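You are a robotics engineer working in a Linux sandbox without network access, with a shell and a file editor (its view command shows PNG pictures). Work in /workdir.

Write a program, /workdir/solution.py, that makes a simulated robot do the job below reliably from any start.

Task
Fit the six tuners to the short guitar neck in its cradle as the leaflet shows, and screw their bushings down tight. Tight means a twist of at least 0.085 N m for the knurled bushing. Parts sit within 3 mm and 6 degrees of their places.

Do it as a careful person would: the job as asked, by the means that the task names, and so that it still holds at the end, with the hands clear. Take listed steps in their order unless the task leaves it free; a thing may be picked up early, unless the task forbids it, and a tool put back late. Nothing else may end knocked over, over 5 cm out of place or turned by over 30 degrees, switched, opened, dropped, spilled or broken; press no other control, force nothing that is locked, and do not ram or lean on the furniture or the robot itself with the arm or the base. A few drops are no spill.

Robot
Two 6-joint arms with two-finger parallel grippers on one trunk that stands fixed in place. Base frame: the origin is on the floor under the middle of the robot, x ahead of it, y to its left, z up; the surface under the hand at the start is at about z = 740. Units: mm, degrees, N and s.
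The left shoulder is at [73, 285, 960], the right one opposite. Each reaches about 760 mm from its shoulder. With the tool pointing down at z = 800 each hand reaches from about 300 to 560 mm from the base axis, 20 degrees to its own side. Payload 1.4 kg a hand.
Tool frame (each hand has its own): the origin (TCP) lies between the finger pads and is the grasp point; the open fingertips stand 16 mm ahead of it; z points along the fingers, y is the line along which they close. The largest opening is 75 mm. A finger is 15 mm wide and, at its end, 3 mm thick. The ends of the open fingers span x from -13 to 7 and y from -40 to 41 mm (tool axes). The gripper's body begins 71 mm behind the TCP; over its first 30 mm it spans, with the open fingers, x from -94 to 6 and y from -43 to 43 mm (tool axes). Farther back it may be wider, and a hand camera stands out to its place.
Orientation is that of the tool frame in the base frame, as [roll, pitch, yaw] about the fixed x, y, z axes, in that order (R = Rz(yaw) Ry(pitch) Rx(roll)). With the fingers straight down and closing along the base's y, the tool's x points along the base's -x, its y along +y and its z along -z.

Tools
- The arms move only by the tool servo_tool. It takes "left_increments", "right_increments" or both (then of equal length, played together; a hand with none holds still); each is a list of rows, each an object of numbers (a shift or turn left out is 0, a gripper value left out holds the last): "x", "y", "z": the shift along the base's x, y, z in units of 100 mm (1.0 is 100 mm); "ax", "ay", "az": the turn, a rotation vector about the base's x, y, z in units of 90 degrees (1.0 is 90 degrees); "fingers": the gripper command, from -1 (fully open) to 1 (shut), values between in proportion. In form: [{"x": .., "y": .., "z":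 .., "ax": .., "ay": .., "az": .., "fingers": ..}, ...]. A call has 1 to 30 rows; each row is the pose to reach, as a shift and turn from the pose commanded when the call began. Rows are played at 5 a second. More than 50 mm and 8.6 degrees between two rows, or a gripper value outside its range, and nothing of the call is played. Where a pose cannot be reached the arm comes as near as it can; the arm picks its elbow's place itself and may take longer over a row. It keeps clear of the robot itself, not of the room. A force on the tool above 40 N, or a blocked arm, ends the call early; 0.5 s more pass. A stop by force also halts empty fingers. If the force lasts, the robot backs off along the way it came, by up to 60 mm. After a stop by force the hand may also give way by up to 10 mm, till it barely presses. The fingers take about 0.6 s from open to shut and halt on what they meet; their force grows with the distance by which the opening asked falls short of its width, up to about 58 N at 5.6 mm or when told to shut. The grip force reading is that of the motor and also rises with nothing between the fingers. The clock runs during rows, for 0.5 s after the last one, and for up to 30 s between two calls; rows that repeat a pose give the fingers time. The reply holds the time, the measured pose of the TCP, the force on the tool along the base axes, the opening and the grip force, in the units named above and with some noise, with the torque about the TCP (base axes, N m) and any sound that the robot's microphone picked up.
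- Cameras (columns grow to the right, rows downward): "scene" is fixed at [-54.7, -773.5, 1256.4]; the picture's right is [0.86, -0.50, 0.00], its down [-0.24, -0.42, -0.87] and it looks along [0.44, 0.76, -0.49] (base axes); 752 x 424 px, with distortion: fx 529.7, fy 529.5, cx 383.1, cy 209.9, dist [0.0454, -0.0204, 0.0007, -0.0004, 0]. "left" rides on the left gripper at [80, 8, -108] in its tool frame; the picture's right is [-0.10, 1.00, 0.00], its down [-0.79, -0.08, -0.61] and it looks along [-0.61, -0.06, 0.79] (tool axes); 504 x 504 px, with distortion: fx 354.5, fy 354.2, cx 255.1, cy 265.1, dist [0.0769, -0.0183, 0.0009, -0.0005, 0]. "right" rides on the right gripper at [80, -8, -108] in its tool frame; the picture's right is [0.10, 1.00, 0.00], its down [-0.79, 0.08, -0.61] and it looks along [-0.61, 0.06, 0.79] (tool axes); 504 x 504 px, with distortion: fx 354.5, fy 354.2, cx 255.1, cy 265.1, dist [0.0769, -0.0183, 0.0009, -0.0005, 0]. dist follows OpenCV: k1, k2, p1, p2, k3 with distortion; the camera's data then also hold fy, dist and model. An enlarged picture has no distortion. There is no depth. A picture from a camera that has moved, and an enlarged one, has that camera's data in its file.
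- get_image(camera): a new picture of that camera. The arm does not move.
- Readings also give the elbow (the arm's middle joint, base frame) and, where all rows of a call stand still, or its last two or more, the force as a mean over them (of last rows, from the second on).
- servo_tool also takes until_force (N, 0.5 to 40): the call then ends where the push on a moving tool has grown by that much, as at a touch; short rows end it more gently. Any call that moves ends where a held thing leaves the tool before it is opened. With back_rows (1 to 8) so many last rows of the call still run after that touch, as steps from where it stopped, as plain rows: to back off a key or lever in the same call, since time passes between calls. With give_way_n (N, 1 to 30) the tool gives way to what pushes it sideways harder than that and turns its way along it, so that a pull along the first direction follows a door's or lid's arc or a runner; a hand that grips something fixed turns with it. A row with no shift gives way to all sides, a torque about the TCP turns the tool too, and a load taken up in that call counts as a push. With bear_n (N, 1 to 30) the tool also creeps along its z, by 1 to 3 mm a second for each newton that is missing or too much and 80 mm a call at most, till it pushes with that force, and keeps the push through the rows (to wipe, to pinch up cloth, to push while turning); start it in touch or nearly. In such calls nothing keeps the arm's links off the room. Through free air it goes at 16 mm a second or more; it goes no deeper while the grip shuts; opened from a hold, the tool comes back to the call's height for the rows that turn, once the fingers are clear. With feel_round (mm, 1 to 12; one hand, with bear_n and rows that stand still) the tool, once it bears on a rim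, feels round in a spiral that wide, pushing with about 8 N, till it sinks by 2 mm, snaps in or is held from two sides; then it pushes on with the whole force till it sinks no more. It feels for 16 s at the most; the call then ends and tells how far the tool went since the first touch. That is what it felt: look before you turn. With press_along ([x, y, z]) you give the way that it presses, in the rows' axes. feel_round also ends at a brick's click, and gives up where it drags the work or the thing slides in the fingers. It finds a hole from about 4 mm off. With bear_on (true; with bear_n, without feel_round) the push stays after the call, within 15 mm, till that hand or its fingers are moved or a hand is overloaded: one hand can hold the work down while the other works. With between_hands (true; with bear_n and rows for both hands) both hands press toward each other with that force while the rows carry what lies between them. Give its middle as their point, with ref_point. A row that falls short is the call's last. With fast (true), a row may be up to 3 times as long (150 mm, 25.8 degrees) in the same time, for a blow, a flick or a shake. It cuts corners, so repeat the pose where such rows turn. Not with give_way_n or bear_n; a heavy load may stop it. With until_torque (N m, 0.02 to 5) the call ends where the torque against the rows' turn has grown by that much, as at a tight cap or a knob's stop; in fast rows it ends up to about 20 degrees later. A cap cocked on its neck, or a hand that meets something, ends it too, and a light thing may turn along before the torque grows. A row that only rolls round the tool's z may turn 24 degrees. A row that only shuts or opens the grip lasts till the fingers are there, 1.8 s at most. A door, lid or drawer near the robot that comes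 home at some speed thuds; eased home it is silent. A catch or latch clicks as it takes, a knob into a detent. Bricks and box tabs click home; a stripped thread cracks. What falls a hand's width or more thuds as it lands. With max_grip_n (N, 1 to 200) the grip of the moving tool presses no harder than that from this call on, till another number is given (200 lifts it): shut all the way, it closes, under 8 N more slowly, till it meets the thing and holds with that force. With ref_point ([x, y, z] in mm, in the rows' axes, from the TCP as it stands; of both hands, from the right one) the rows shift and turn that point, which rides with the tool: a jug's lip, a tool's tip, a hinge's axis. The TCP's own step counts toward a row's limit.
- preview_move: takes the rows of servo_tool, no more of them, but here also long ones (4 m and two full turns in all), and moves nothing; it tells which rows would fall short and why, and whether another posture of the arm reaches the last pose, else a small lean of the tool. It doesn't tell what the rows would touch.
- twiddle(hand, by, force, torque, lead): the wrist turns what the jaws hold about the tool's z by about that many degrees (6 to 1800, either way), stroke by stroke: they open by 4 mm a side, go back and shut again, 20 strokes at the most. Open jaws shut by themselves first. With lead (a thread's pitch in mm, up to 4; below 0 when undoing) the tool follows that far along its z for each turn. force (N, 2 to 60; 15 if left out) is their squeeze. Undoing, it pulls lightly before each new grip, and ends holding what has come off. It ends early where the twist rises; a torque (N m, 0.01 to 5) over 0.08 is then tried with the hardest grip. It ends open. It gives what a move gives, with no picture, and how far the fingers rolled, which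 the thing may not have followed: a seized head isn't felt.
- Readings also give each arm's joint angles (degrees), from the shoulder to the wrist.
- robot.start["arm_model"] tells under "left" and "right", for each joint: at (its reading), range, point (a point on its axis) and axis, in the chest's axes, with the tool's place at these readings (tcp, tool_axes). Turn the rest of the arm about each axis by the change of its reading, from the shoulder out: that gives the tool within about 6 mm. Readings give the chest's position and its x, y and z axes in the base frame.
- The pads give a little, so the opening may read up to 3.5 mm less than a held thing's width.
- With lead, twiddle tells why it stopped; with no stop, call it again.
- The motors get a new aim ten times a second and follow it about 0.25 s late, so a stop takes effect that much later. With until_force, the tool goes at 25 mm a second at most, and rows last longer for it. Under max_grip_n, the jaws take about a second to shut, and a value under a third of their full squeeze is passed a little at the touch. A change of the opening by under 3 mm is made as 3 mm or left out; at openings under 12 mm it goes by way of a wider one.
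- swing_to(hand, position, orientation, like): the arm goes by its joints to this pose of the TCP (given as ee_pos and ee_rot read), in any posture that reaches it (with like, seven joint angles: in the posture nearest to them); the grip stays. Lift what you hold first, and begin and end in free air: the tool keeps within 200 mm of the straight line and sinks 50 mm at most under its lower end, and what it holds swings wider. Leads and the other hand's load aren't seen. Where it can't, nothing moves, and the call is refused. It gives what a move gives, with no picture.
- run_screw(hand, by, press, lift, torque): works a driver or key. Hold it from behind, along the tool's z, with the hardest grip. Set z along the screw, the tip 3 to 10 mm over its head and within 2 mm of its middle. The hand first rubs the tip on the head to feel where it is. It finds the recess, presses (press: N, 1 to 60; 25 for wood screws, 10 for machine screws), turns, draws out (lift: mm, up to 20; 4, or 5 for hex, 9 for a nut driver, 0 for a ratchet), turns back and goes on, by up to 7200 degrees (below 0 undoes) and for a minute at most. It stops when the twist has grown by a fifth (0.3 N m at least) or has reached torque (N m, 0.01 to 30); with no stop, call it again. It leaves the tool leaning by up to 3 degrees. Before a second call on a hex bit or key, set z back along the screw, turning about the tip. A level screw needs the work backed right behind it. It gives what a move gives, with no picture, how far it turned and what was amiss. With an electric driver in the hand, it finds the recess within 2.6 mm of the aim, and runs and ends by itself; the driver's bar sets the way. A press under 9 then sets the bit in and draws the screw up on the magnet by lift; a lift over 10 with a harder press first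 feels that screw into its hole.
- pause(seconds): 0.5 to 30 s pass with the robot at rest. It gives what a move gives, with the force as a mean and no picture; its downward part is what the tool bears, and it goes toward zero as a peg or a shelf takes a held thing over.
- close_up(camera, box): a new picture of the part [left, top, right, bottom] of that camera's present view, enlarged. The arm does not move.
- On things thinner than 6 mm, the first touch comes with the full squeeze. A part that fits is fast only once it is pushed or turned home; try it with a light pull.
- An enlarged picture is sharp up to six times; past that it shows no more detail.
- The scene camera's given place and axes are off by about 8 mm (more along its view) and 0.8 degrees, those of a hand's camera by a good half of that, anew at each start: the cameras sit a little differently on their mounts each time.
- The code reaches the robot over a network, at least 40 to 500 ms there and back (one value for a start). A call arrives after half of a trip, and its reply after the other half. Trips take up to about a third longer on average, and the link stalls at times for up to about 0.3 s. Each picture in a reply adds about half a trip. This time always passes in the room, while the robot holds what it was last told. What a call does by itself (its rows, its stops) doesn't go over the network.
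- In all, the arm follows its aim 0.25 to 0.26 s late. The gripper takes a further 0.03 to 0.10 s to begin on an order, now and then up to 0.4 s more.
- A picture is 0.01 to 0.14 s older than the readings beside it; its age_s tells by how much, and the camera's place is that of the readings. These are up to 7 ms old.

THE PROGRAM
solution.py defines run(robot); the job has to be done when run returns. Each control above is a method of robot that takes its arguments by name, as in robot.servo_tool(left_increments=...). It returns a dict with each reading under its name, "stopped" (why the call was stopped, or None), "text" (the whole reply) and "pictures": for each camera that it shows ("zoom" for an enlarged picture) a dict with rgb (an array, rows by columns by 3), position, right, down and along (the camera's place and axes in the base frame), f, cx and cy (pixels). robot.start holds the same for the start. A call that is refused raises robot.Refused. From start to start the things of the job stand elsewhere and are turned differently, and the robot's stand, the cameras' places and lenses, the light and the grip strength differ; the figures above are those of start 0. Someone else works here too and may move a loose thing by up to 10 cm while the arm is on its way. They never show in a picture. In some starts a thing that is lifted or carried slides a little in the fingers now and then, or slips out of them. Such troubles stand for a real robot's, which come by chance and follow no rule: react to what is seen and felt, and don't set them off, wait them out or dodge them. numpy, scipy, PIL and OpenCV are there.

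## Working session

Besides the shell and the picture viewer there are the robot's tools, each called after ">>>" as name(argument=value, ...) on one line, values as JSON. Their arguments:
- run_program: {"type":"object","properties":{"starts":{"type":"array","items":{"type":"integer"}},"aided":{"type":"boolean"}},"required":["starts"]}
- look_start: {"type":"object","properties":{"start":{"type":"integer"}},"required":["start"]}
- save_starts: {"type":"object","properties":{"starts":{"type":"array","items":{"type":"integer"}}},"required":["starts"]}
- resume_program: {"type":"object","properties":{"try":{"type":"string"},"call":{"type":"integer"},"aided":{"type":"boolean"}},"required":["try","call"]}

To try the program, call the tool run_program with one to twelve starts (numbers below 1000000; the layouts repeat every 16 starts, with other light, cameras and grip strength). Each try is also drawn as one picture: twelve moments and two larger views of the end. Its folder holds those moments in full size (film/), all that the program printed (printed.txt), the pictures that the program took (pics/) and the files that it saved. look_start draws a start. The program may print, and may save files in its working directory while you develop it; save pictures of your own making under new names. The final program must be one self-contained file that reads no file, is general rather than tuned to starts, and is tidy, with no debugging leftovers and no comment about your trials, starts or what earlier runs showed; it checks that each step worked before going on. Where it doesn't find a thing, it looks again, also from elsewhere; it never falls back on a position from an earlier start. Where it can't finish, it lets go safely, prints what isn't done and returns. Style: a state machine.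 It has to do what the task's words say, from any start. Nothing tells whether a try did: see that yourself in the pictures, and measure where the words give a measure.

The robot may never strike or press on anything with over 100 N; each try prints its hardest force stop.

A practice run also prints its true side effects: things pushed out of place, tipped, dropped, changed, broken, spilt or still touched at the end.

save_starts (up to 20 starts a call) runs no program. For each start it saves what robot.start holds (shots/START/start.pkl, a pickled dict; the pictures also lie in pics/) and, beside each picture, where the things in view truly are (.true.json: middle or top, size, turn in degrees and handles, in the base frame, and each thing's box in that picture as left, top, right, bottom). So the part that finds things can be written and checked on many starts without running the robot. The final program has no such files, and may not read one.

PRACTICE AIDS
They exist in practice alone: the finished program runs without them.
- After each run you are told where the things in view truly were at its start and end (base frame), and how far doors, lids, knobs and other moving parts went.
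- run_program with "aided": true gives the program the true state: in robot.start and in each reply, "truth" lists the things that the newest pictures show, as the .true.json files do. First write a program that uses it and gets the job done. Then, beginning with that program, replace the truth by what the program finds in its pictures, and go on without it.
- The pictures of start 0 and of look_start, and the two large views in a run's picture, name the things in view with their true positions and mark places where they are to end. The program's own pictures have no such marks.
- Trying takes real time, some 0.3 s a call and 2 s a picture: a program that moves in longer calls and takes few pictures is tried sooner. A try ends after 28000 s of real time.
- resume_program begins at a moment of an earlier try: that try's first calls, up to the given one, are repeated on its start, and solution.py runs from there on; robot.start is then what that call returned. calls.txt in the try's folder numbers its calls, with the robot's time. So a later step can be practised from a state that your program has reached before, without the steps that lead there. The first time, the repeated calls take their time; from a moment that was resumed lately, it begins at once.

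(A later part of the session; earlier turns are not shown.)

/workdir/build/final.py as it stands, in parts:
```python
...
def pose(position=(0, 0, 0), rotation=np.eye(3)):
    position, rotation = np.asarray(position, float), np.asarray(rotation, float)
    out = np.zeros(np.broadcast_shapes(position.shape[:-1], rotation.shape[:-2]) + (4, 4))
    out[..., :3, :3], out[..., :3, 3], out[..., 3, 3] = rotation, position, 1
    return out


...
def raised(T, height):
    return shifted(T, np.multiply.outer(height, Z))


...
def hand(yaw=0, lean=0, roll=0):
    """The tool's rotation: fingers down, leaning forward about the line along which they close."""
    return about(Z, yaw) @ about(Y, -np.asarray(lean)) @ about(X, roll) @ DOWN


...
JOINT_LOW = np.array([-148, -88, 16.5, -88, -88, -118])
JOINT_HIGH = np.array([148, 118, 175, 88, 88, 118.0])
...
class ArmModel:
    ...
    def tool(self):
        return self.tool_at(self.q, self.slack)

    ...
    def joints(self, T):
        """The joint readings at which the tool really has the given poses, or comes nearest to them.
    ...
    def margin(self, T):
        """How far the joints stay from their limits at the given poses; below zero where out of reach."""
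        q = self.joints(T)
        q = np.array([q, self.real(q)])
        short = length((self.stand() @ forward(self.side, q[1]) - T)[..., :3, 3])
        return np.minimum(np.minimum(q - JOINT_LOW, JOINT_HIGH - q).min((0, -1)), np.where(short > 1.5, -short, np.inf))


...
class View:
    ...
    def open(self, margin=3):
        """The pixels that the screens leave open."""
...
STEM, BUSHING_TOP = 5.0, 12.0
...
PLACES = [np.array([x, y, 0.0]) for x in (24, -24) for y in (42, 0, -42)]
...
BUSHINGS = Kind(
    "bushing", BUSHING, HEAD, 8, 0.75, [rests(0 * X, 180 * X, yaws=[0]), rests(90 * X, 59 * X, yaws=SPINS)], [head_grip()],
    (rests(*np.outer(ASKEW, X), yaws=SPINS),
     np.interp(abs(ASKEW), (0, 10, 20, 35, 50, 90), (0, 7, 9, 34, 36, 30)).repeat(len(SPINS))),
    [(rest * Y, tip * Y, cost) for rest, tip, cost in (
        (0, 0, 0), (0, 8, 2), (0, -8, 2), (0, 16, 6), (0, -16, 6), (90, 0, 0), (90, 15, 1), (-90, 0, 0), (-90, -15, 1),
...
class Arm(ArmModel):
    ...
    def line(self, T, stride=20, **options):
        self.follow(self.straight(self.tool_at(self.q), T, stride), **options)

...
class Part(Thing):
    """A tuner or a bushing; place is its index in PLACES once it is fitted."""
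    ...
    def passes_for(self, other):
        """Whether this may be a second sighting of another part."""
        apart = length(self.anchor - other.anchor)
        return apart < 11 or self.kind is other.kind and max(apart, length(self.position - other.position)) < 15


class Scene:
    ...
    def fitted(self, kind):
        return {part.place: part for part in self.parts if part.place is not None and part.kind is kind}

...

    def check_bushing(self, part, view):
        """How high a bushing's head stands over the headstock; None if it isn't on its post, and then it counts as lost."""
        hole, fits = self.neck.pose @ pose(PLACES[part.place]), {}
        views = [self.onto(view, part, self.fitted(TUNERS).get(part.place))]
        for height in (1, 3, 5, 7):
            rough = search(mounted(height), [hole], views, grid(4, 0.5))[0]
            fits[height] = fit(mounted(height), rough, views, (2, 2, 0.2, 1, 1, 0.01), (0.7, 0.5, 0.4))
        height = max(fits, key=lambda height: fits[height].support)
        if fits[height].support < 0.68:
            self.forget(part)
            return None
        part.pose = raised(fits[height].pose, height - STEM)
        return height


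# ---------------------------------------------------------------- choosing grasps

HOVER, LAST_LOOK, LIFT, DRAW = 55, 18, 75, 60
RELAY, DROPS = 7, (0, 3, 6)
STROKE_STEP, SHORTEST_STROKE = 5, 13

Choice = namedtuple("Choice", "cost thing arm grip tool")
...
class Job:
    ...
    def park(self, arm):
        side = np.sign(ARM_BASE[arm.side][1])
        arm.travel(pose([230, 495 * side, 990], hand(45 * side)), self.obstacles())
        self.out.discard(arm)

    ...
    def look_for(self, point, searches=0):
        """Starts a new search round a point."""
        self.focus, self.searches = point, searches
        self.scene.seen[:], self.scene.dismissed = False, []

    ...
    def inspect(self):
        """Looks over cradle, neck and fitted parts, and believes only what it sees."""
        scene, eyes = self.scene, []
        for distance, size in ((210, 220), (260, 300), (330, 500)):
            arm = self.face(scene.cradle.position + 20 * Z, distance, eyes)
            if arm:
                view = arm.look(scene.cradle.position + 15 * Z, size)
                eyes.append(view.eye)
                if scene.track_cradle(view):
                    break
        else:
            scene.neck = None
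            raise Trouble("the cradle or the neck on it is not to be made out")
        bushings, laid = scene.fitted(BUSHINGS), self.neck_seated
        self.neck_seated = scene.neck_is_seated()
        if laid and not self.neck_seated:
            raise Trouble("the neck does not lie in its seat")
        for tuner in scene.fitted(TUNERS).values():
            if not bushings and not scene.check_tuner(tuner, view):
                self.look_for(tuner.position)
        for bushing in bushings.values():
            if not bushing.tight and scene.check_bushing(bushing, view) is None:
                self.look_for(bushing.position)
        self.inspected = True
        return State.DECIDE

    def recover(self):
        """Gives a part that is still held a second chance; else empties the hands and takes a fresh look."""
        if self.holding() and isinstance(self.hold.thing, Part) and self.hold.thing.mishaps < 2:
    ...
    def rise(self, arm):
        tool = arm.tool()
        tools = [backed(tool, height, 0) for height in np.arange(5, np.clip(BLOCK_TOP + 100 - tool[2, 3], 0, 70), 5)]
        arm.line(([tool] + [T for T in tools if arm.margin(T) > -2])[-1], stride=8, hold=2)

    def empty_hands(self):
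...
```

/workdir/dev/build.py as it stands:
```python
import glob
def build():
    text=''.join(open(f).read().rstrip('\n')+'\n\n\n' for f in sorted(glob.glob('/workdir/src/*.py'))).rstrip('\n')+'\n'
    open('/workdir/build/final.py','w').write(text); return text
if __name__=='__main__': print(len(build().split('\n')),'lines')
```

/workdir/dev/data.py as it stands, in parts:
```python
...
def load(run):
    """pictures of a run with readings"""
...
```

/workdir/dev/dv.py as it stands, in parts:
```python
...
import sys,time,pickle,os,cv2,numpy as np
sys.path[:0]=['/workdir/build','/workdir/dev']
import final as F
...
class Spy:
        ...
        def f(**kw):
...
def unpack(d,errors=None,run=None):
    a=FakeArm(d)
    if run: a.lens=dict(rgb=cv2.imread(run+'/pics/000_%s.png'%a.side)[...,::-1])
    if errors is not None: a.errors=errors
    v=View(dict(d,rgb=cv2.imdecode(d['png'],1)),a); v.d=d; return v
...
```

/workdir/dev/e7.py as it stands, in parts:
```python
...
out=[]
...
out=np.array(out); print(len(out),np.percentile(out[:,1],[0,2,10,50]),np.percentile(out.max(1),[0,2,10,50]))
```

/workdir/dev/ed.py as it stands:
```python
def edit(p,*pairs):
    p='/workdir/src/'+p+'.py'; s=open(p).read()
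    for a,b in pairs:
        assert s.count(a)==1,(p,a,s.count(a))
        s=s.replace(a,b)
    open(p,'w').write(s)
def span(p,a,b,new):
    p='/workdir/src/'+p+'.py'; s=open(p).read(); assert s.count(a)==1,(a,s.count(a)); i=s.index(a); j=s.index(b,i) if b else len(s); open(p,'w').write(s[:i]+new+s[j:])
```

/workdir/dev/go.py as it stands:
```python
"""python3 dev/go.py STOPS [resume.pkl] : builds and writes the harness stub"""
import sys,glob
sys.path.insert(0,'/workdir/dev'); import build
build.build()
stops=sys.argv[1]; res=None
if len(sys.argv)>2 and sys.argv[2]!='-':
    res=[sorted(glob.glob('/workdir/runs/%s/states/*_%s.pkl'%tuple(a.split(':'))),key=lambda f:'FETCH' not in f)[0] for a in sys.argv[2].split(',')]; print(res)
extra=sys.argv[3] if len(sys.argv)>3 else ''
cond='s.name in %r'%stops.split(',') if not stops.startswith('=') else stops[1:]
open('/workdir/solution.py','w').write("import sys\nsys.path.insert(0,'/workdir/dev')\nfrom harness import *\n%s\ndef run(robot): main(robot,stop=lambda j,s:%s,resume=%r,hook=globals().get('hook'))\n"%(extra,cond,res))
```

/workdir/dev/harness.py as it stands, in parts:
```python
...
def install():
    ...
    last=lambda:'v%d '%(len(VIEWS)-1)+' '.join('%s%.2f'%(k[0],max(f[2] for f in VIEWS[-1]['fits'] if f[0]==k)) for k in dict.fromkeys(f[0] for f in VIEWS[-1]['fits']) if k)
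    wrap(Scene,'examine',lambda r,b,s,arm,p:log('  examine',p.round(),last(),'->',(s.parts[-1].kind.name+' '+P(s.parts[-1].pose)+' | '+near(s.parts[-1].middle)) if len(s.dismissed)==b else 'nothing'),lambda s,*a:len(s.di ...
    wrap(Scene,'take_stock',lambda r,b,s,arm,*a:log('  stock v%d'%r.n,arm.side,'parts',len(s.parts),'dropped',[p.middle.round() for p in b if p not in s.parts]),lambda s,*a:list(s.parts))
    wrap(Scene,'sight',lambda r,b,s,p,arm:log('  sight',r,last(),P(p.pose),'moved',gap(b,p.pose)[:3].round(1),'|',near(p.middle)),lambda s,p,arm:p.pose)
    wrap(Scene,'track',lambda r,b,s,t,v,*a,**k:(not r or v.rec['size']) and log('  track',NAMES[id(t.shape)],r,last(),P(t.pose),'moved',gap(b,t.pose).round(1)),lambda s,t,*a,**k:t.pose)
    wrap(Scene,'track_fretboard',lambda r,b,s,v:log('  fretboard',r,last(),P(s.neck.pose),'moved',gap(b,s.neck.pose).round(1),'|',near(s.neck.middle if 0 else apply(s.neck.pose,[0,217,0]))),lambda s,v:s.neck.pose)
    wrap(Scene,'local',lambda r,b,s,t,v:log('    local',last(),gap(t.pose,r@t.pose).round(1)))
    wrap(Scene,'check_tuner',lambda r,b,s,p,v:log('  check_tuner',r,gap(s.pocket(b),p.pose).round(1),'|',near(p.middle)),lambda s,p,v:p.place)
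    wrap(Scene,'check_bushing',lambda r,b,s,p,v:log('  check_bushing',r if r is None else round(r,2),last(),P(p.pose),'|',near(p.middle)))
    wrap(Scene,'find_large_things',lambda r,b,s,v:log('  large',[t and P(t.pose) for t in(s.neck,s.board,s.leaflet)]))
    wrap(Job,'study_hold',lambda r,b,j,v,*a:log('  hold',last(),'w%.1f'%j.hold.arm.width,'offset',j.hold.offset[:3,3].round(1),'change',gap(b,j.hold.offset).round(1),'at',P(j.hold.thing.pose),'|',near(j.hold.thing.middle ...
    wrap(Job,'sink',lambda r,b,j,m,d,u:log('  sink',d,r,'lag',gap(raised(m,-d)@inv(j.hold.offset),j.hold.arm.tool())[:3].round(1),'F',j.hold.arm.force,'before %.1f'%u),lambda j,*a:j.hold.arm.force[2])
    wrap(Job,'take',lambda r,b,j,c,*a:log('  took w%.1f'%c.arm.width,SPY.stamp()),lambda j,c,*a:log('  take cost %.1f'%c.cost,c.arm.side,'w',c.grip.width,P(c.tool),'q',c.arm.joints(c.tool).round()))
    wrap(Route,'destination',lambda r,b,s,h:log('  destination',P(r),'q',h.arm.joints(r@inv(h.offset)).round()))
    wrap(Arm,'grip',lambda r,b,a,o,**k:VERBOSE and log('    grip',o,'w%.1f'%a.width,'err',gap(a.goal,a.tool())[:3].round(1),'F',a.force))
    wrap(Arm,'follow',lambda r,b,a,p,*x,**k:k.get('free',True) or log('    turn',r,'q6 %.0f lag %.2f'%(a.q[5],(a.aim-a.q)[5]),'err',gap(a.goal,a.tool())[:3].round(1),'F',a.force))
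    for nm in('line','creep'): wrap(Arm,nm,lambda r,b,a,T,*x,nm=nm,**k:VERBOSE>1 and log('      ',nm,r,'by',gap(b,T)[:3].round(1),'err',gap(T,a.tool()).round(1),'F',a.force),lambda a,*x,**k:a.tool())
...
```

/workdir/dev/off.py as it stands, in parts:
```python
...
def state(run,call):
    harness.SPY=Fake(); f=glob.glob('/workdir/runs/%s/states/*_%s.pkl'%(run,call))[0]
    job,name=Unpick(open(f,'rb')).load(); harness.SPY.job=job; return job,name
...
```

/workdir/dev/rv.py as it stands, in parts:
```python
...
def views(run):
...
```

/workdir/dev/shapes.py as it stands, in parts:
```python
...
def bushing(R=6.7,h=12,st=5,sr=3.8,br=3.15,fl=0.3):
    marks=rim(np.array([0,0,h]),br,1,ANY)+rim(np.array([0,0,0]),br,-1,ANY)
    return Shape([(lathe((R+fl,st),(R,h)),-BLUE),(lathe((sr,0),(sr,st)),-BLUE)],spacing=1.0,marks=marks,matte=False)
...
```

```bash
cd /workdir/dev; cat > /tmp/e.py <<'E'
import sys
sys.path.insert(0,'/workdir/dev')
from ed import *
edit('7_scene',
 ('''        part.pose = raised(fits[height].pose, height - STEM)
        return height
''','''        part.pose = raised(fits[height].pose, height - STEM)
        return height

    def check_post(self, place, view):
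        """Notes a bushing that has slipped onto a post which counts as bare."""
        part = Part(BUSHINGS, self.neck.pose @ pose(PLACES[place]))
        part.place = place
        if self.check_bushing(part, view) is not None:
            self.parts = [other for other in self.parts if other.place is not None or not part.passes_for(other)] + [part]
'''))
edit('9_job',
 ('''                self.look_for(bushing.position)
        self.inspected = True
''','''                self.look_for(bushing.position)
        if laid and self.troubles:
            for place in set(range(len(PLACES))) - set(bushings):
                scene.check_post(place, view)
        self.inspected = True
'''),
 ('''        arm.line(([tool] + [T for T in tools if arm.margin(T) > -2])[-1], stride=8, hold=2)
''','''        tools = [T for T in [tool, *tools] if arm.margin(T) > -2]
        if tools and arm.margin(tool) > -4.5:
            arm.line(tools[-1], stride=8, hold=2)
''') if 0 else ('''        self.inspected = True
''','''        self.inspected = True
'''))
E
python3 /tmp/e.py; cd ..; python3 dev/build.py; python3 dev/lint.py; diff solution.py build/final.py
cat > /tmp/t.py <<'E'
import sys,time
sys.path.insert(0,'/workdir/dev')
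from off import *
import dv
run=sys.argv[1]
V=pickle.load(open('/workdir/runs/%s/views.pkl'%run,'rb'))
calls=sorted(int(f.split('_')[-1][:-4]) for f in glob.glob('/workdir/runs/%s/states/*.pkl'%run))
f0=F.fit; best=[]
def fit2(*a,**k):
    r=f0(*a,**k); best.append(r.support); return r
F.fit=fit2
t0=time.time()
for i,d in enumerate(V):
    if not d['size'] or d['size']<200: continue
    c=min([c for c in calls if c>=d['call']],default=None)
    if c is None: continue
    job,name=state(run,c)
    if not job.neck_seated: continue
    arm=[a for a in job.arms if a.side==d['side']][0]
    v=unpack(dict(d,png=np.fromfile('/workdir/runs/%s/v%04d.jpg'%(run,i),np.uint8)),arm.errors,'/workdir/runs/'+run)
    s=job.scene; out=[]
    for p in range(6):
        keep=list(s.parts); best.clear(); was=p in s.fitted(BUSHINGS)
        s.parts=[q for q in s.parts if not(q.kind is BUSHINGS and q.place==p)]
        s.check_post(p,v); out.append('%s:%s %.2f'%('on' if was else 'bare',p in s.fitted(BUSHINGS),max(best))); s.parts=keep
    print(run,i,d['call'],d['size'],out,'%.0fs'%(time.time()-t0),flush=True)
E
cd dev; (timeout 70 python3 /tmp/t.py 067_start313 & timeout 70 python3 /tmp/t.py 067_start312; wait); ls -d ../runs/*/views.pkl | tail -30 | tr '\n' ' '
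```

```text
2360 lines
lines 2359 long []
undefined set()
unused set()
unused attrs set()
[]
1513a1514,1520
>     def check_post(self, place, view):
>         """Notes a bushing that has slipped onto a post which counts as bare."""
>         part = Part(BUSHINGS, self.neck.pose @ pose(PLACES[place]))
>         part.place = place
>         if self.check_bushing(part, view) is not None:
>             self.parts = [other for other in self.parts if other.place is not None or not part.passes_for(other)] + [part]
> 
2268a2276,2278
>         if laid and self.troubles:
>             for place in set(range(len(PLACES))) - set(bushings):
>                 scene.check_post(place, view)
067_start313 126 303 200 ['bare:False 0.00', 'bare:False 0.00', 'bare:False 0.00', 'bare:False 0.00', 'bare:False 0.00', 'bare:False 0.00'] 0s
067_start312 175 406 200 ['bare:False 0.00', 'bare:False 0.00', 'bare:False 0.00', 'bare:False 0.00', 'bare:False 0.00', 'bare:False 0.00'] 1s
067_start313 127 306 200 ['bare:False 0.00', 'bare:False 0.00', 'bare:False 0.00', 'bare:False 0.00', 'bare:False 0.00', 'bare:False 0.00'] 1s
067_start312 176 409 200 ['bare:False 0.00', 'bare:False 0.00', 'bare:False 0.00', 'bare:False 0.00', 'bare:False 0.00', 'bare:False 0.00'] 1s
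067_start313 128 313 250 ['bare:False 0.10', 'bare:False 0.38', 'bare:False 0.54', 'bare:False 0.04', 'bare:False 0.40', 'bare:False 0.65'] 2s
067_start312 177 415 250 ['bare:False 0.30', 'bare:False 0.56', 'bare:False 0.63', 'bare:False 0.22', 'bare:False 0.52', 'bare:False 0.64'] 2s
067_start313 129 315 250 ['bare:False 0.31', 'bare:False 0.56', 'bare:False 0.59', 'bare:False 0.26', 'bare:False 0.48', 'bare:False 0.62'] 3s
067_start312 178 417 250 ['bare:False 0.30', 'bare:False 0.55', 'bare:False 0.57', 'bare:False 0.22', 'bare:False 0.47', 'bare:False 0.61'] 3s
067_start313 130 317 250 ['bare:False 0.33', 'bare:False 0.56', 'bare:False 0.59', 'bare:False 0.27', 'bare:False 0.46', 'bare:False 0.65'] 4s
067_start312 179 418 250 ['bare:False 0.27', 'bare:False 0.55', 'bare:False 0.57', 'bare:False 0.21', 'bare:False 0.43', 'bare:False 0.60'] 4s
067_start313 131 319 250 ['bare:False 0.28', 'bare:False 0.56', 'bare:False 0.62', 'bare:False 0.23', 'bare:False 0.45', 'bare:False 0.59'] 5s
067_start312 180 420 250 ['bare:False 0.35', 'bare:False 0.54', 'bare:False 0.55', 'bare:False 0.29', 'bare:False 0.45', 'bare:False 0.60'] 5s
067_start313 132 320 250 ['bare:False 0.29', 'bare:False 0.57', 'bare:False 0.64', 'bare:False 0.23', 'bare:False 0.44', 'bare:False 0.54'] 6s
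067_start312 181 422 250 ['bare:False 0.38', 'bare:False 0.48', 'bare:False 0.43', 'bare:False 0.29', 'bare:False 0.46', 'bare:False 0.58'] 6s
067_start313 133 322 250 ['bare:False 0.38', 'bare:False 0.52', 'bare:False 0.56', 'bare:False 0.29', 'bare:False 0.46', 'bare:False 0.60'] 7s
067_start312 182 424 250 ['bare:False 0.39', 'bare:False 0.48', 'bare:False 0.49', 'bare:False 0.31', 'bare:False 0.48', 'bare:False 0.58'] 7s
067_start313 134 324 250 ['bare:False 0.48', 'bare:False 0.56', 'bare:False 0.57', 'bare:False 0.40', 'bare:False 0.53', 'bare:False 0.58'] 8s
067_start312 183 426 250 ['bare:False 0.38', 'bare:False 0.49', 'bare:False 0.51', 'bare:False 0.32', 'bare:False 0.48', 'bare:False 0.58'] 8s
067_start313 135 326 250 ['bare:False 0.49', 'bare:False 0.50', 'bare:False 0.51', 'bare:False 0.49', 'bare:False 0.53', 'bare:False 0.59'] 9s
067_start312 184 428 250 ['bare:False 0.41', 'bare:False 0.52', 'bare:False 0.60', 'bare:False 0.28', 'bare:False 0.48', 'bare:False 0.58'] 9s
067_start313 136 328 250 ['bare:False 0.51', 'bare:False 0.56', 'bare:False 0.59', 'bare:False 0.51', 'bare:False 0.54', 'bare:False 0.60'] 10s
067_start312 185 430 250 ['bare:False 0.46', 'bare:False 0.55', 'bare:False 0.57', 'bare:False 0.42', 'bare:False 0.49', 'bare:False 0.54'] 10s
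067_start313 137 330 250 ['bare:False 0.58', 'bare:False 0.57', 'bare:False 0.59', 'bare:False 0.53', 'bare:False 0.57', 'bare:False 0.58'] 11s
067_start312 186 432 250 ['bare:False 0.57', 'bare:False 0.64', 'bare:False 0.60', 'bare:False 0.55', 'bare:False 0.53', 'bare:False 0.54'] 11s
067_start313 138 336 220 ['bare:False 0.52', 'bare:False 0.50', 'bare:False 0.52', 'bare:False 0.49', 'bare:False 0.51', 'bare:False 0.56'] 12s
067_start312 187 434 250 ['bare:False 0.53', 'bare:False 0.55', 'bare:False 0.56', 'bare:False 0.53', 'bare:False 0.56', 'bare:False 0.55'] 12s
067_start312 188 436 250 ['bare:False 0.55', 'bare:False 0.59', 'bare:False 0.59', 'bare:False 0.52', 'bare:False 0.46', 'bare:False 0.53'] 13s
067_start312 189 442 220 ['bare:False 0.50', 'bare:False 0.47', 'bare:False 0.53', 'bare:False 0.49', 'bare:False 0.49', 'bare:False 0.56'] 14s
../runs/058_start111/views.pkl ../runs/059_start112/views.pkl ../runs/059_start113/views.pkl ../runs/059_start114/views.pkl ../runs/059_start115/views.pkl ../runs/059_start117/views.pkl ../runs/059_start118/views.pkl ../runs/059_start119/views.pkl ../runs/059_start122/views.pkl ../runs/059_start123/views.pkl ../runs/059_start125/views.pkl ../runs/059_start126/views.pkl ../runs/059_start138/views.pkl ../runs/061_start209/views.pkl ../runs/061_start212/views.pkl ../runs/061_start213/views.pkl ../runs/063_start209/views.pkl ../runs/064_start213/views.pkl ../runs/065_start224/views.pkl ../runs/065_start225/views.pkl ../runs/065_start227/views.pkl ../runs/065_start232/views.pkl ../runs/065_start236/views.pkl ../runs/065_start239/views.pkl ../runs/067_start312/views.pkl ../runs/067_start313/views.pkl ../runs/069_start313/views.pkl ../runs/070_start313/views.pkl ../runs/071_start313/views.pkl ../runs/072_start313/views.pkl 
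```

```bash
cd /workdir/dev; sed -i "s/if not d\['size'\] or d\['size'\]<200: continue/if d['size'] not in (220,300,500): continue/" /tmp/t.py; ls -d ../runs/05[89]_*/views.pkl ../runs/06[1345]_*/views.pkl | cut -d/ -f3 | OMP_NUM_THREADS=1 timeout 110 xargs -P2 -I{} sh -c 'python3 /tmp/t.py {} 2>&1 | tail -6' > /tmp/o.txt; cut -c1-170 /tmp/o.txt | head -70; python3 - <<'E'
import re
t=open('/tmp/o.txt').read()
for k in ('bare','on'):
    r=re.findall(k+r":(True|False) ([\d.]+)",t); v=sorted(float(b) for a,b in r)
    print(k,len(r),'adopted',sum(a=='True' for a,b in r),v[:4],v[-4:])
E
```

```text
  File "/tmp/t.py", line 20, in <module>
    v=unpack(dict(d,png=np.fromfile('/workdir/runs/%s/v%04d.jpg'%(run,i),np.uint8)),arm.errors,'/workdir/runs/'+run)
  File "/workdir/dev/dv.py", line 34, in unpack
    if run: a.lens=dict(rgb=cv2.imread(run+'/pics/000_%s.png'%a.side)[...,::-1])
                            ~~~~~~~~~~~~~~~~~~~~~~~~~~~~~~~~~~~~~~~~~^^^^^^^^^^
TypeError: 'NoneType' object is not subscriptable
  File "/tmp/t.py", line 20, in <module>
    v=unpack(dict(d,png=np.fromfile('/workdir/runs/%s/v%04d.jpg'%(run,i),np.uint8)),arm.errors,'/workdir/runs/'+run)
  File "/workdir/dev/dv.py", line 34, in unpack
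    if run: a.lens=dict(rgb=cv2.imread(run+'/pics/000_%s.png'%a.side)[...,::-1])
                            ~~~~~~~~~~~~~~~~~~~~~~~~~~~~~~~~~~~~~~~~~^^^^^^^^^^
TypeError: 'NoneType' object is not subscriptable
  File "/tmp/t.py", line 20, in <module>
    v=unpack(dict(d,png=np.fromfile('/workdir/runs/%s/v%04d.jpg'%(run,i),np.uint8)),arm.errors,'/workdir/runs/'+run)
  File "/workdir/dev/dv.py", line 34, in unpack
    if run: a.lens=dict(rgb=cv2.imread(run+'/pics/000_%s.png'%a.side)[...,::-1])
                            ~~~~~~~~~~~~~~~~~~~~~~~~~~~~~~~~~~~~~~~~~^^^^^^^^^^
TypeError: 'NoneType' object is not subscriptable
  File "/tmp/t.py", line 20, in <module>
    v=unpack(dict(d,png=np.fromfile('/workdir/runs/%s/v%04d.jpg'%(run,i),np.uint8)),arm.errors,'/workdir/runs/'+run)
  File "/workdir/dev/dv.py", line 34, in unpack
    if run: a.lens=dict(rgb=cv2.imread(run+'/pics/000_%s.png'%a.side)[...,::-1])
                            ~~~~~~~~~~~~~~~~~~~~~~~~~~~~~~~~~~~~~~~~~^^^^^^^^^^
TypeError: 'NoneType' object is not subscriptable
  File "/tmp/t.py", line 20, in <module>
    v=unpack(dict(d,png=np.fromfile('/workdir/runs/%s/v%04d.jpg'%(run,i),np.uint8)),arm.errors,'/workdir/runs/'+run)
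  File "/workdir/dev/dv.py", line 34, in unpack
    if run: a.lens=dict(rgb=cv2.imread(run+'/pics/000_%s.png'%a.side)[...,::-1])
                            ~~~~~~~~~~~~~~~~~~~~~~~~~~~~~~~~~~~~~~~~~^^^^^^^^^^
TypeError: 'NoneType' object is not subscriptable
  File "/tmp/t.py", line 20, in <module>
    v=unpack(dict(d,png=np.fromfile('/workdir/runs/%s/v%04d.jpg'%(run,i),np.uint8)),arm.errors,'/workdir/runs/'+run)
  File "/workdir/dev/dv.py", line 34, in unpack
    if run: a.lens=dict(rgb=cv2.imread(run+'/pics/000_%s.png'%a.side)[...,::-1])
                            ~~~~~~~~~~~~~~~~~~~~~~~~~~~~~~~~~~~~~~~~~^^^^^^^^^^
TypeError: 'NoneType' object is not subscriptable
  File "/tmp/t.py", line 20, in <module>
    v=unpack(dict(d,png=np.fromfile('/workdir/runs/%s/v%04d.jpg'%(run,i),np.uint8)),arm.errors,'/workdir/runs/'+run)
  File "/workdir/dev/dv.py", line 34, in unpack
    if run: a.lens=dict(rgb=cv2.imread(run+'/pics/000_%s.png'%a.side)[...,::-1])
                            ~~~~~~~~~~~~~~~~~~~~~~~~~~~~~~~~~~~~~~~~~^^^^^^^^^^
TypeError: 'NoneType' object is not subscriptable
  File "/tmp/t.py", line 20, in <module>
    v=unpack(dict(d,png=np.fromfile('/workdir/runs/%s/v%04d.jpg'%(run,i),np.uint8)),arm.errors,'/workdir/runs/'+run)
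  File "/workdir/dev/dv.py", line 34, in unpack
    if run: a.lens=dict(rgb=cv2.imread(run+'/pics/000_%s.png'%a.side)[...,::-1])
                            ~~~~~~~~~~~~~~~~~~~~~~~~~~~~~~~~~~~~~~~~~^^^^^^^^^^
TypeError: 'NoneType' object is not subscriptable
  File "/tmp/t.py", line 20, in <module>
    v=unpack(dict(d,png=np.fromfile('/workdir/runs/%s/v%04d.jpg'%(run,i),np.uint8)),arm.errors,'/workdir/runs/'+run)
  File "/workdir/dev/dv.py", line 34, in unpack
    if run: a.lens=dict(rgb=cv2.imread(run+'/pics/000_%s.png'%a.side)[...,::-1])
                            ~~~~~~~~~~~~~~~~~~~~~~~~~~~~~~~~~~~~~~~~~^^^^^^^^^^
TypeError: 'NoneType' object is not subscriptable
061_start212 159 382 220 ['bare:False 0.48', 'bare:False 0.56', 'bare:False 0.55', 'bare:False 0.46', 'bare:False 0.55', 'bare:False 0.53'] 1s
061_start209 136 326 220 ['bare:False 0.51', 'bare:False 0.50', 'bare:False 0.56', 'bare:False 0.48', 'bare:False 0.49', 'bare:False 0.51'] 1s
061_start209 200 490 220 ['on:True 0.91', 'on:True 0.86', 'on:True 0.88', 'bare:False 0.52', 'on:True 0.88', 'on:True 0.87'] 2s
061_start209 215 518 220 ['on:True 0.88', 'on:True 0.89', 'on:True 0.85', 'bare:False 0.49', 'on:True 0.88', 'on:True 0.88'] 3s
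061_start213 178 413 220 ['bare:False 0.53', 'bare:False 0.57', 'bare:False 0.54', 'bare:False 0.49', 'bare:False 0.49', 'bare:False 0.52'] 1s
065_start224 176 423 220 ['bare:False 0.52', 'bare:False 0.49', 'bare:False 0.55', 'bare:False 0.50', 'bare:False 0.52', 'bare:False 0.57'] 2s
065_start224 195 473 220 ['bare:False 0.49', 'on:True 0.87', 'bare:False 0.60', 'bare:False 0.48', 'bare:False 0.49', 'bare:False 0.51'] 3s
065_start224 229 556 220 ['on:True 0.93', 'on:True 0.88', 'on:True 0.91', 'bare:False 0.52', 'bare:False 0.52', 'bare:False 0.52'] 4s
065_start224 255 615 220 ['on:True 0.89', 'on:True 0.90', 'on:True 0.91', 'bare:False 0.65', 'bare:False 0.47', 'bare:False 0.51'] 5s
065_start227 229 530 220 ['bare:False 0.52', 'bare:False 0.54', 'bare:False 0.51', 'bare:False 0.49', 'bare:False 0.49', 'bare:False 0.51'] 2s
065_start227 237 552 220 ['bare:False 0.51', 'bare:False 0.54', 'bare:False 0.55', 'bare:False 0.51', 'bare:False 0.46', 'bare:False 0.52'] 3s
065_start227 314 721 220 ['bare:False 0.48', 'bare:False 0.67', 'on:True 0.82', 'bare:False 0.50', 'bare:False 0.51', 'on:True 0.86'] 4s
065_start227 383 865 220 ['bare:False 0.57', 'bare:False 0.62', 'on:True 0.82', 'bare:False 0.52', 'bare:False 0.53', 'on:True 0.89'] 5s
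065_start239 280 666 220 ['bare:False 0.46', 'on:True 0.88', 'on:True 0.85', 'bare:False 0.49', 'bare:False 0.48', 'bare:False 0.50'] 4s
065_start239 301 720 220 ['on:True 0.77', 'on:True 0.86', 'on:True 0.86', 'bare:False 0.50', 'bare:False 0.49', 'bare:False 0.48'] 5s
065_start239 396 968 220 ['on:True 0.91', 'on:True 0.92', 'on:True 0.92', 'on:True 0.85', 'on:True 0.88', 'bare:False 0.50'] 6s
bare 74 adopted 0 [0.46, 0.46, 0.46, 0.47] [0.6, 0.62, 0.65, 0.67]
on 76 adopted 76 [0.76, 0.77, 0.78, 0.78] [0.92, 0.93, 0.93, 0.94]
```

```bash
cd /workdir/dev; cat > /tmp/e.py <<'E'
import sys
sys.path.insert(0,'/workdir/dev')
from ed import *
edit('7_scene',
 ('def check_bushing(self, part, view):','def check_bushing(self, part, view, proof=0.68):'),
 ('if fits[height].support < 0.68:','if fits[height].support < proof:'),
 ('if self.check_bushing(part, view) is not None:\n            self.parts = [other','if self.check_bushing(part, view, 0.72) is not None:\n            self.parts = [other'))
edit('9_job',
 ('''        arm.line(([tool] + [T for T in tools if arm.margin(T) > -2])[-1], stride=8, hold=2)
''','''        tools = [T for T in tools if arm.margin(T) > -2]
        if tools and arm.margin(tool) > -4:
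            arm.line(tools[-1], stride=8, hold=2)
'''))
E
python3 /tmp/e.py; cd ..; python3 dev/build.py; python3 dev/lint.py; diff tmp/solution_072.py build/final.py
sed -i "s/wrap(Scene,'check_bushing',lambda r,b,s,p,v:/wrap(Scene,'check_bushing',lambda r,b,s,p,v,*a:/" dev/harness.py
cat > /tmp/u.py <<'E'
import sys
sys.path.insert(0,'/workdir/dev')
from off import *
n=ok=0
for j in range(6):
  for lim in (JOINT_LOW,JOINT_HIGH):
    job,name=state('067_start313',548); arm=job.right; job.out={arm}
    q=arm.joints(pose([480,-330,960],hand(30,25))); q[j]=lim[j]+(0.3 if lim is JOINT_LOW else -0.3)
    arm.q=q.copy(); arm.aim=q.copy(); arm.errors[j]=-5.5 if lim is JOINT_LOW else 5.5; arm.goal=arm.tool()
    T=arm.tool()
    if T[2,3]<830 or T[0,3]<250 or T[2,2]>0.3: continue
    try: r=job.recover(); job.park(arm); res='ok'
    except Trouble as e: res=str(e)
    print(j,lim[j],T[:3,3].round(),'margin %.1f'%arm.margin(T),res)
E
cd dev; timeout 40 python3 /tmp/u.py; cd ..
python3 dev/go.py '=s.name=="FINISH" or sum(p.tight for p in j.scene.fitted(BUSHINGS).values())>=1' 067_start313:548 '
def hook(job,state):
    fitted=job.scene.fitted(BUSHINGS)
    for p in fitted.values(): p.mishaps=1
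    job.scene.forget(fitted[1]); job.scene.forget(fitted[4]); job.troubles=1
    wrap(Job,"inspect",lambda r,b,j:log("  AFTER inspect",sorted(j.scene.fitted(BUSHINGS)),len(j.scene.parts)))
    return State.RECOVER
'
```

```text
2362 lines
lines 2361 long []
undefined set()
unused set()
unused attrs set()
[]
1500c1500
<     def check_bushing(self, part, view):
---
>     def check_bushing(self, part, view, proof=0.68):
1508c1508
<         if fits[height].support < 0.68:
---
>         if fits[height].support < proof:
1513a1514,1520
>     def check_post(self, place, view):
>         """Notes a bushing that has slipped onto a post which counts as bare."""
>         part = Part(BUSHINGS, self.neck.pose @ pose(PLACES[place]))
>         part.place = place
>         if self.check_bushing(part, view, 0.72) is not None:
>             self.parts = [other for other in self.parts if other.place is not None or not part.passes_for(other)] + [part]
> 
2268a2276,2278
>         if laid and self.troubles:
>             for place in set(range(len(PLACES))) - set(bushings):
>                 scene.check_post(place, view)
2289c2299,2301
<         arm.line(([tool] + [T for T in tools if arm.margin(T) > -2])[-1], stride=8, hold=2)
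---
>         tools = [T for T in tools if arm.margin(T) > -2]
>         if tools and arm.margin(tool) > -4:
>             arm.line(tools[-1], stride=8, hold=2)
2 16.5 [ 498. -332. 1425.] margin 0.1 ok
3 88.0 [ 321. -311.  980.] margin -4.7 ok
4 -88.0 [ 445. -177. 1101.] margin -122.3 ok
4 88.0 [ 389. -505. 1147.] margin -125.5 ok
5 -118.0 [ 536. -349.  978.] margin -5.0 ok
5 118.0 [ 538. -277.  995.] margin -5.4 ok
['/workdir/runs/067_start313/states/SCREW_548.pkl']
```

>>> resume_program(try="067_start313", call=548, aided=true)

```text
start 313: the program ran to its end; ended at 1150 s after 70 calls; force stops 0; side effects: none; picture: runs/074_start313/film.png
truly, at the start (base frame, mm): short guitar neck middle [491.0, 256.0, 753.0], turned -93.0 degrees; sealed tuner middle [683.0, -214.0, 760.0], turned -46.0 degrees; sealed tuner middle [359.0, -314.0, 760.0], turned -124.0 degrees; sealed tuner middle [387.0, -210.0, 769.0], turned -180.0 degrees; sealed tuner middle [455.0, -199.0, 769.0], turned -76.0 degrees; sealed tuner middle [243.0, -233.0, 760.0], turned -97.0 degrees; sealed tuner middle [570.0, -194.0, 760.0], turned 55.0 degrees; knurled bushing middle [580.0, -84.0, 746.0], turned 118.0 degrees; knurled bushing middle [569.0, -4.0, 746.0], turned 122.0 degrees; knurled bushing middle [446.0, -137.0, 755.0], turned -135.0 degrees; knurled bushing middle [455.0, -87.0, 746.0], turned -87.0 degrees; knurled bushing middle [423.0, -97.0, 746.0], turned -135.0 degrees; knurled bushing middle [492.0, -138.0, 755.0], turned -21.0 degrees; neck cradle middle [367.0, 220.0, 765.0], turned -90.0 degrees; tuner board middle [407.0, -185.0, 749.0], turned -90.0 degrees
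truly, at the end (base frame, mm): short guitar neck middle [366.0, 213.0, 790.0], turned -90.0 degrees; sealed tuner middle [327.0, -4.0, 785.0], turned 90.0 degrees; sealed tuner middle [405.0, 38.0, 785.0], turned -90.0 degrees; sealed tuner middle [406.0, -46.0, 785.0], turned -90.0 degrees; sealed tuner middle [406.0, -5.0, 786.0], turned -93.0 degrees; sealed tuner middle [327.0, 38.0, 785.0], turned 90.0 degrees; knurled bushing middle [342.0, -4.0, 798.0], turned 152.0 degrees; knurled bushing middle [391.0, -4.0, 792.0], turned -169.0 degrees; knurled bushing middle [343.0, -46.0, 798.0], turned -89.0 degrees; knurled bushing middle [391.0, -46.0, 798.0], turned -133.0 degrees; knurled bushing middle [390.0, 38.0, 798.0], turned -34.0 degrees; tuner board middle [407.0, -185.0, 749.0], turned -90.0 degrees; neck cradle middle [367.0, 221.0, 765.0], turned -90.0 degrees; red plug middle [469.0, -550.0, 746.0], turned 90.0 degrees; red patch lead middle [489.0, -466.0, 743.0]; tuner leaflet middle [751.0, 96.0, 873.0], turned -85.0 degrees
[618 t=1149 real=262 pics=3]
```

```bash
cd /workdir; cp tmp/solution_072.py solution.py; grep -vE "turn True" runs/074_start313/log.txt | cut -c1-200 | head -50
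```

```text
resume /workdir/runs/067_start313/states/SCREW_548.pkl 1.4491494705919377
== RECOVER [548 t=961 real=0 pics=0]
== INSPECT [550 t=964 real=3 pics=0]
  track NECK True v0 N0.79 [366.8  -4.1 790. ] t0.4 b0 moved [-0.6  1.8  0.3 -0.3 -0.3 -0.2]
  track NECK True v0 N0.79 [366.9  -4.2 789.7] t0.0 b0 moved [ 0.1 -0.2  0.  -0.  -0.   0. ]
  check_bushing 7 v0 N0.79 [390.8 -46.1 791.7] t0.3 b0 | bush[390, -47, 798] y-133 t0
  check_bushing 7 v0 N0.79 [390.7  37.5 791.7] t0.2 b0 | bush[391, 37, 798] y-34 t0
  check_bushing 5 v0 N0.79 [343.2  37.4 789.7] t0.2 b0 | bush[342, 38, 798] y74 t0
  check_bushing 5 v0 N0.79 [343.8 -47.2 789.7] t0.2 b0 | bush[343, -46, 798] y-89 t0
  check_bushing 7 v0 N0.79 [390.8  -4.1 791.7] t0.3 b0 | bush[390, -4, 798] y-150 t0
  check_bushing 5 v0 N0.79 [343.2  -4.9 789.7] t0.1 b0 | bush[343, -5, 798] y151 t0
  AFTER inspect [0, 1, 2, 3, 4, 5] 12
== SCREW [552 t=967 real=7 pics=1]
  strokes left 235 lean 0 q3min 61
  check_bushing 7 v1  [391.1  -3.8 791.7] t0.3 b0 | bush[390, -4, 798] y-150 t0
   [602] servo_tool stopped=stopped in row 11 (left hand): the torque grew by the amount asked; the commanded pose is now the measured one | 
    turn False q6 -63 lag 0.00 err [0. 0. 0.] F [ 5.3 -3.2  2.4]
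   [606] servo_tool stopped=stopped in row 3 (left hand): the torque grew by the amount asked; the commanded pose is now the measured one | 
    turn False q6 -64 lag 0.00 err [0. 0. 0.] F [ 6.1 -3.7 -0.1]
   [610] servo_tool stopped=stopped in row 3 (left hand): the torque grew by the amount asked; the commanded pose is now the measured one | 
    turn False q6 -64 lag 0.00 err [0. 0. 0.] F [ 6.  -3.2  2.1]
   [614] servo_tool stopped=stopped in row 3 (left hand): the torque grew by the amount asked; the commanded pose is now the measured one | 
    turn False q6 -64 lag 0.00 err [0. 0. 0.] F [ 5.9 -4.5  1.8]
  check_bushing 1 v2  [391.1  -4.7 785.7] t0.1 b0 | bush[391, -4, 792] y-169 t0
== SCREW [618 t=1149 real=262 pics=3]
END [618 t=1149 real=262 pics=3]
```

```bash
cd /workdir; cp build/final.py solution.py; python3 -c "import solution; print(callable(solution.run))"; grep -c -E "harness|/workdir|open\(" solution.py; diff tmp/solution_072.py solution.py | grep -c '^[<>]'
```

```text
True
4
18
```

```bash
cd /workdir; grep -n -E "harness|/workdir|open\(" solution.py; cmp solution.py build/final.py && echo same
```

```text
382:    def open(self, margin=3):
1045:    return (view.image[..., 2] > 1.1 * np.median(np.r_[0, view.image[..., 2][view.open()]])) & (warmth(view) < 0.35)
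1053:        layers = np.dstack([np.ones(view.rgb.shape[:2]), feature(view)]) * view.open()[..., None]
1106:    free = cv2.resize(np.float32(view.open(1.5)), image.shape[1::-1])
same
```

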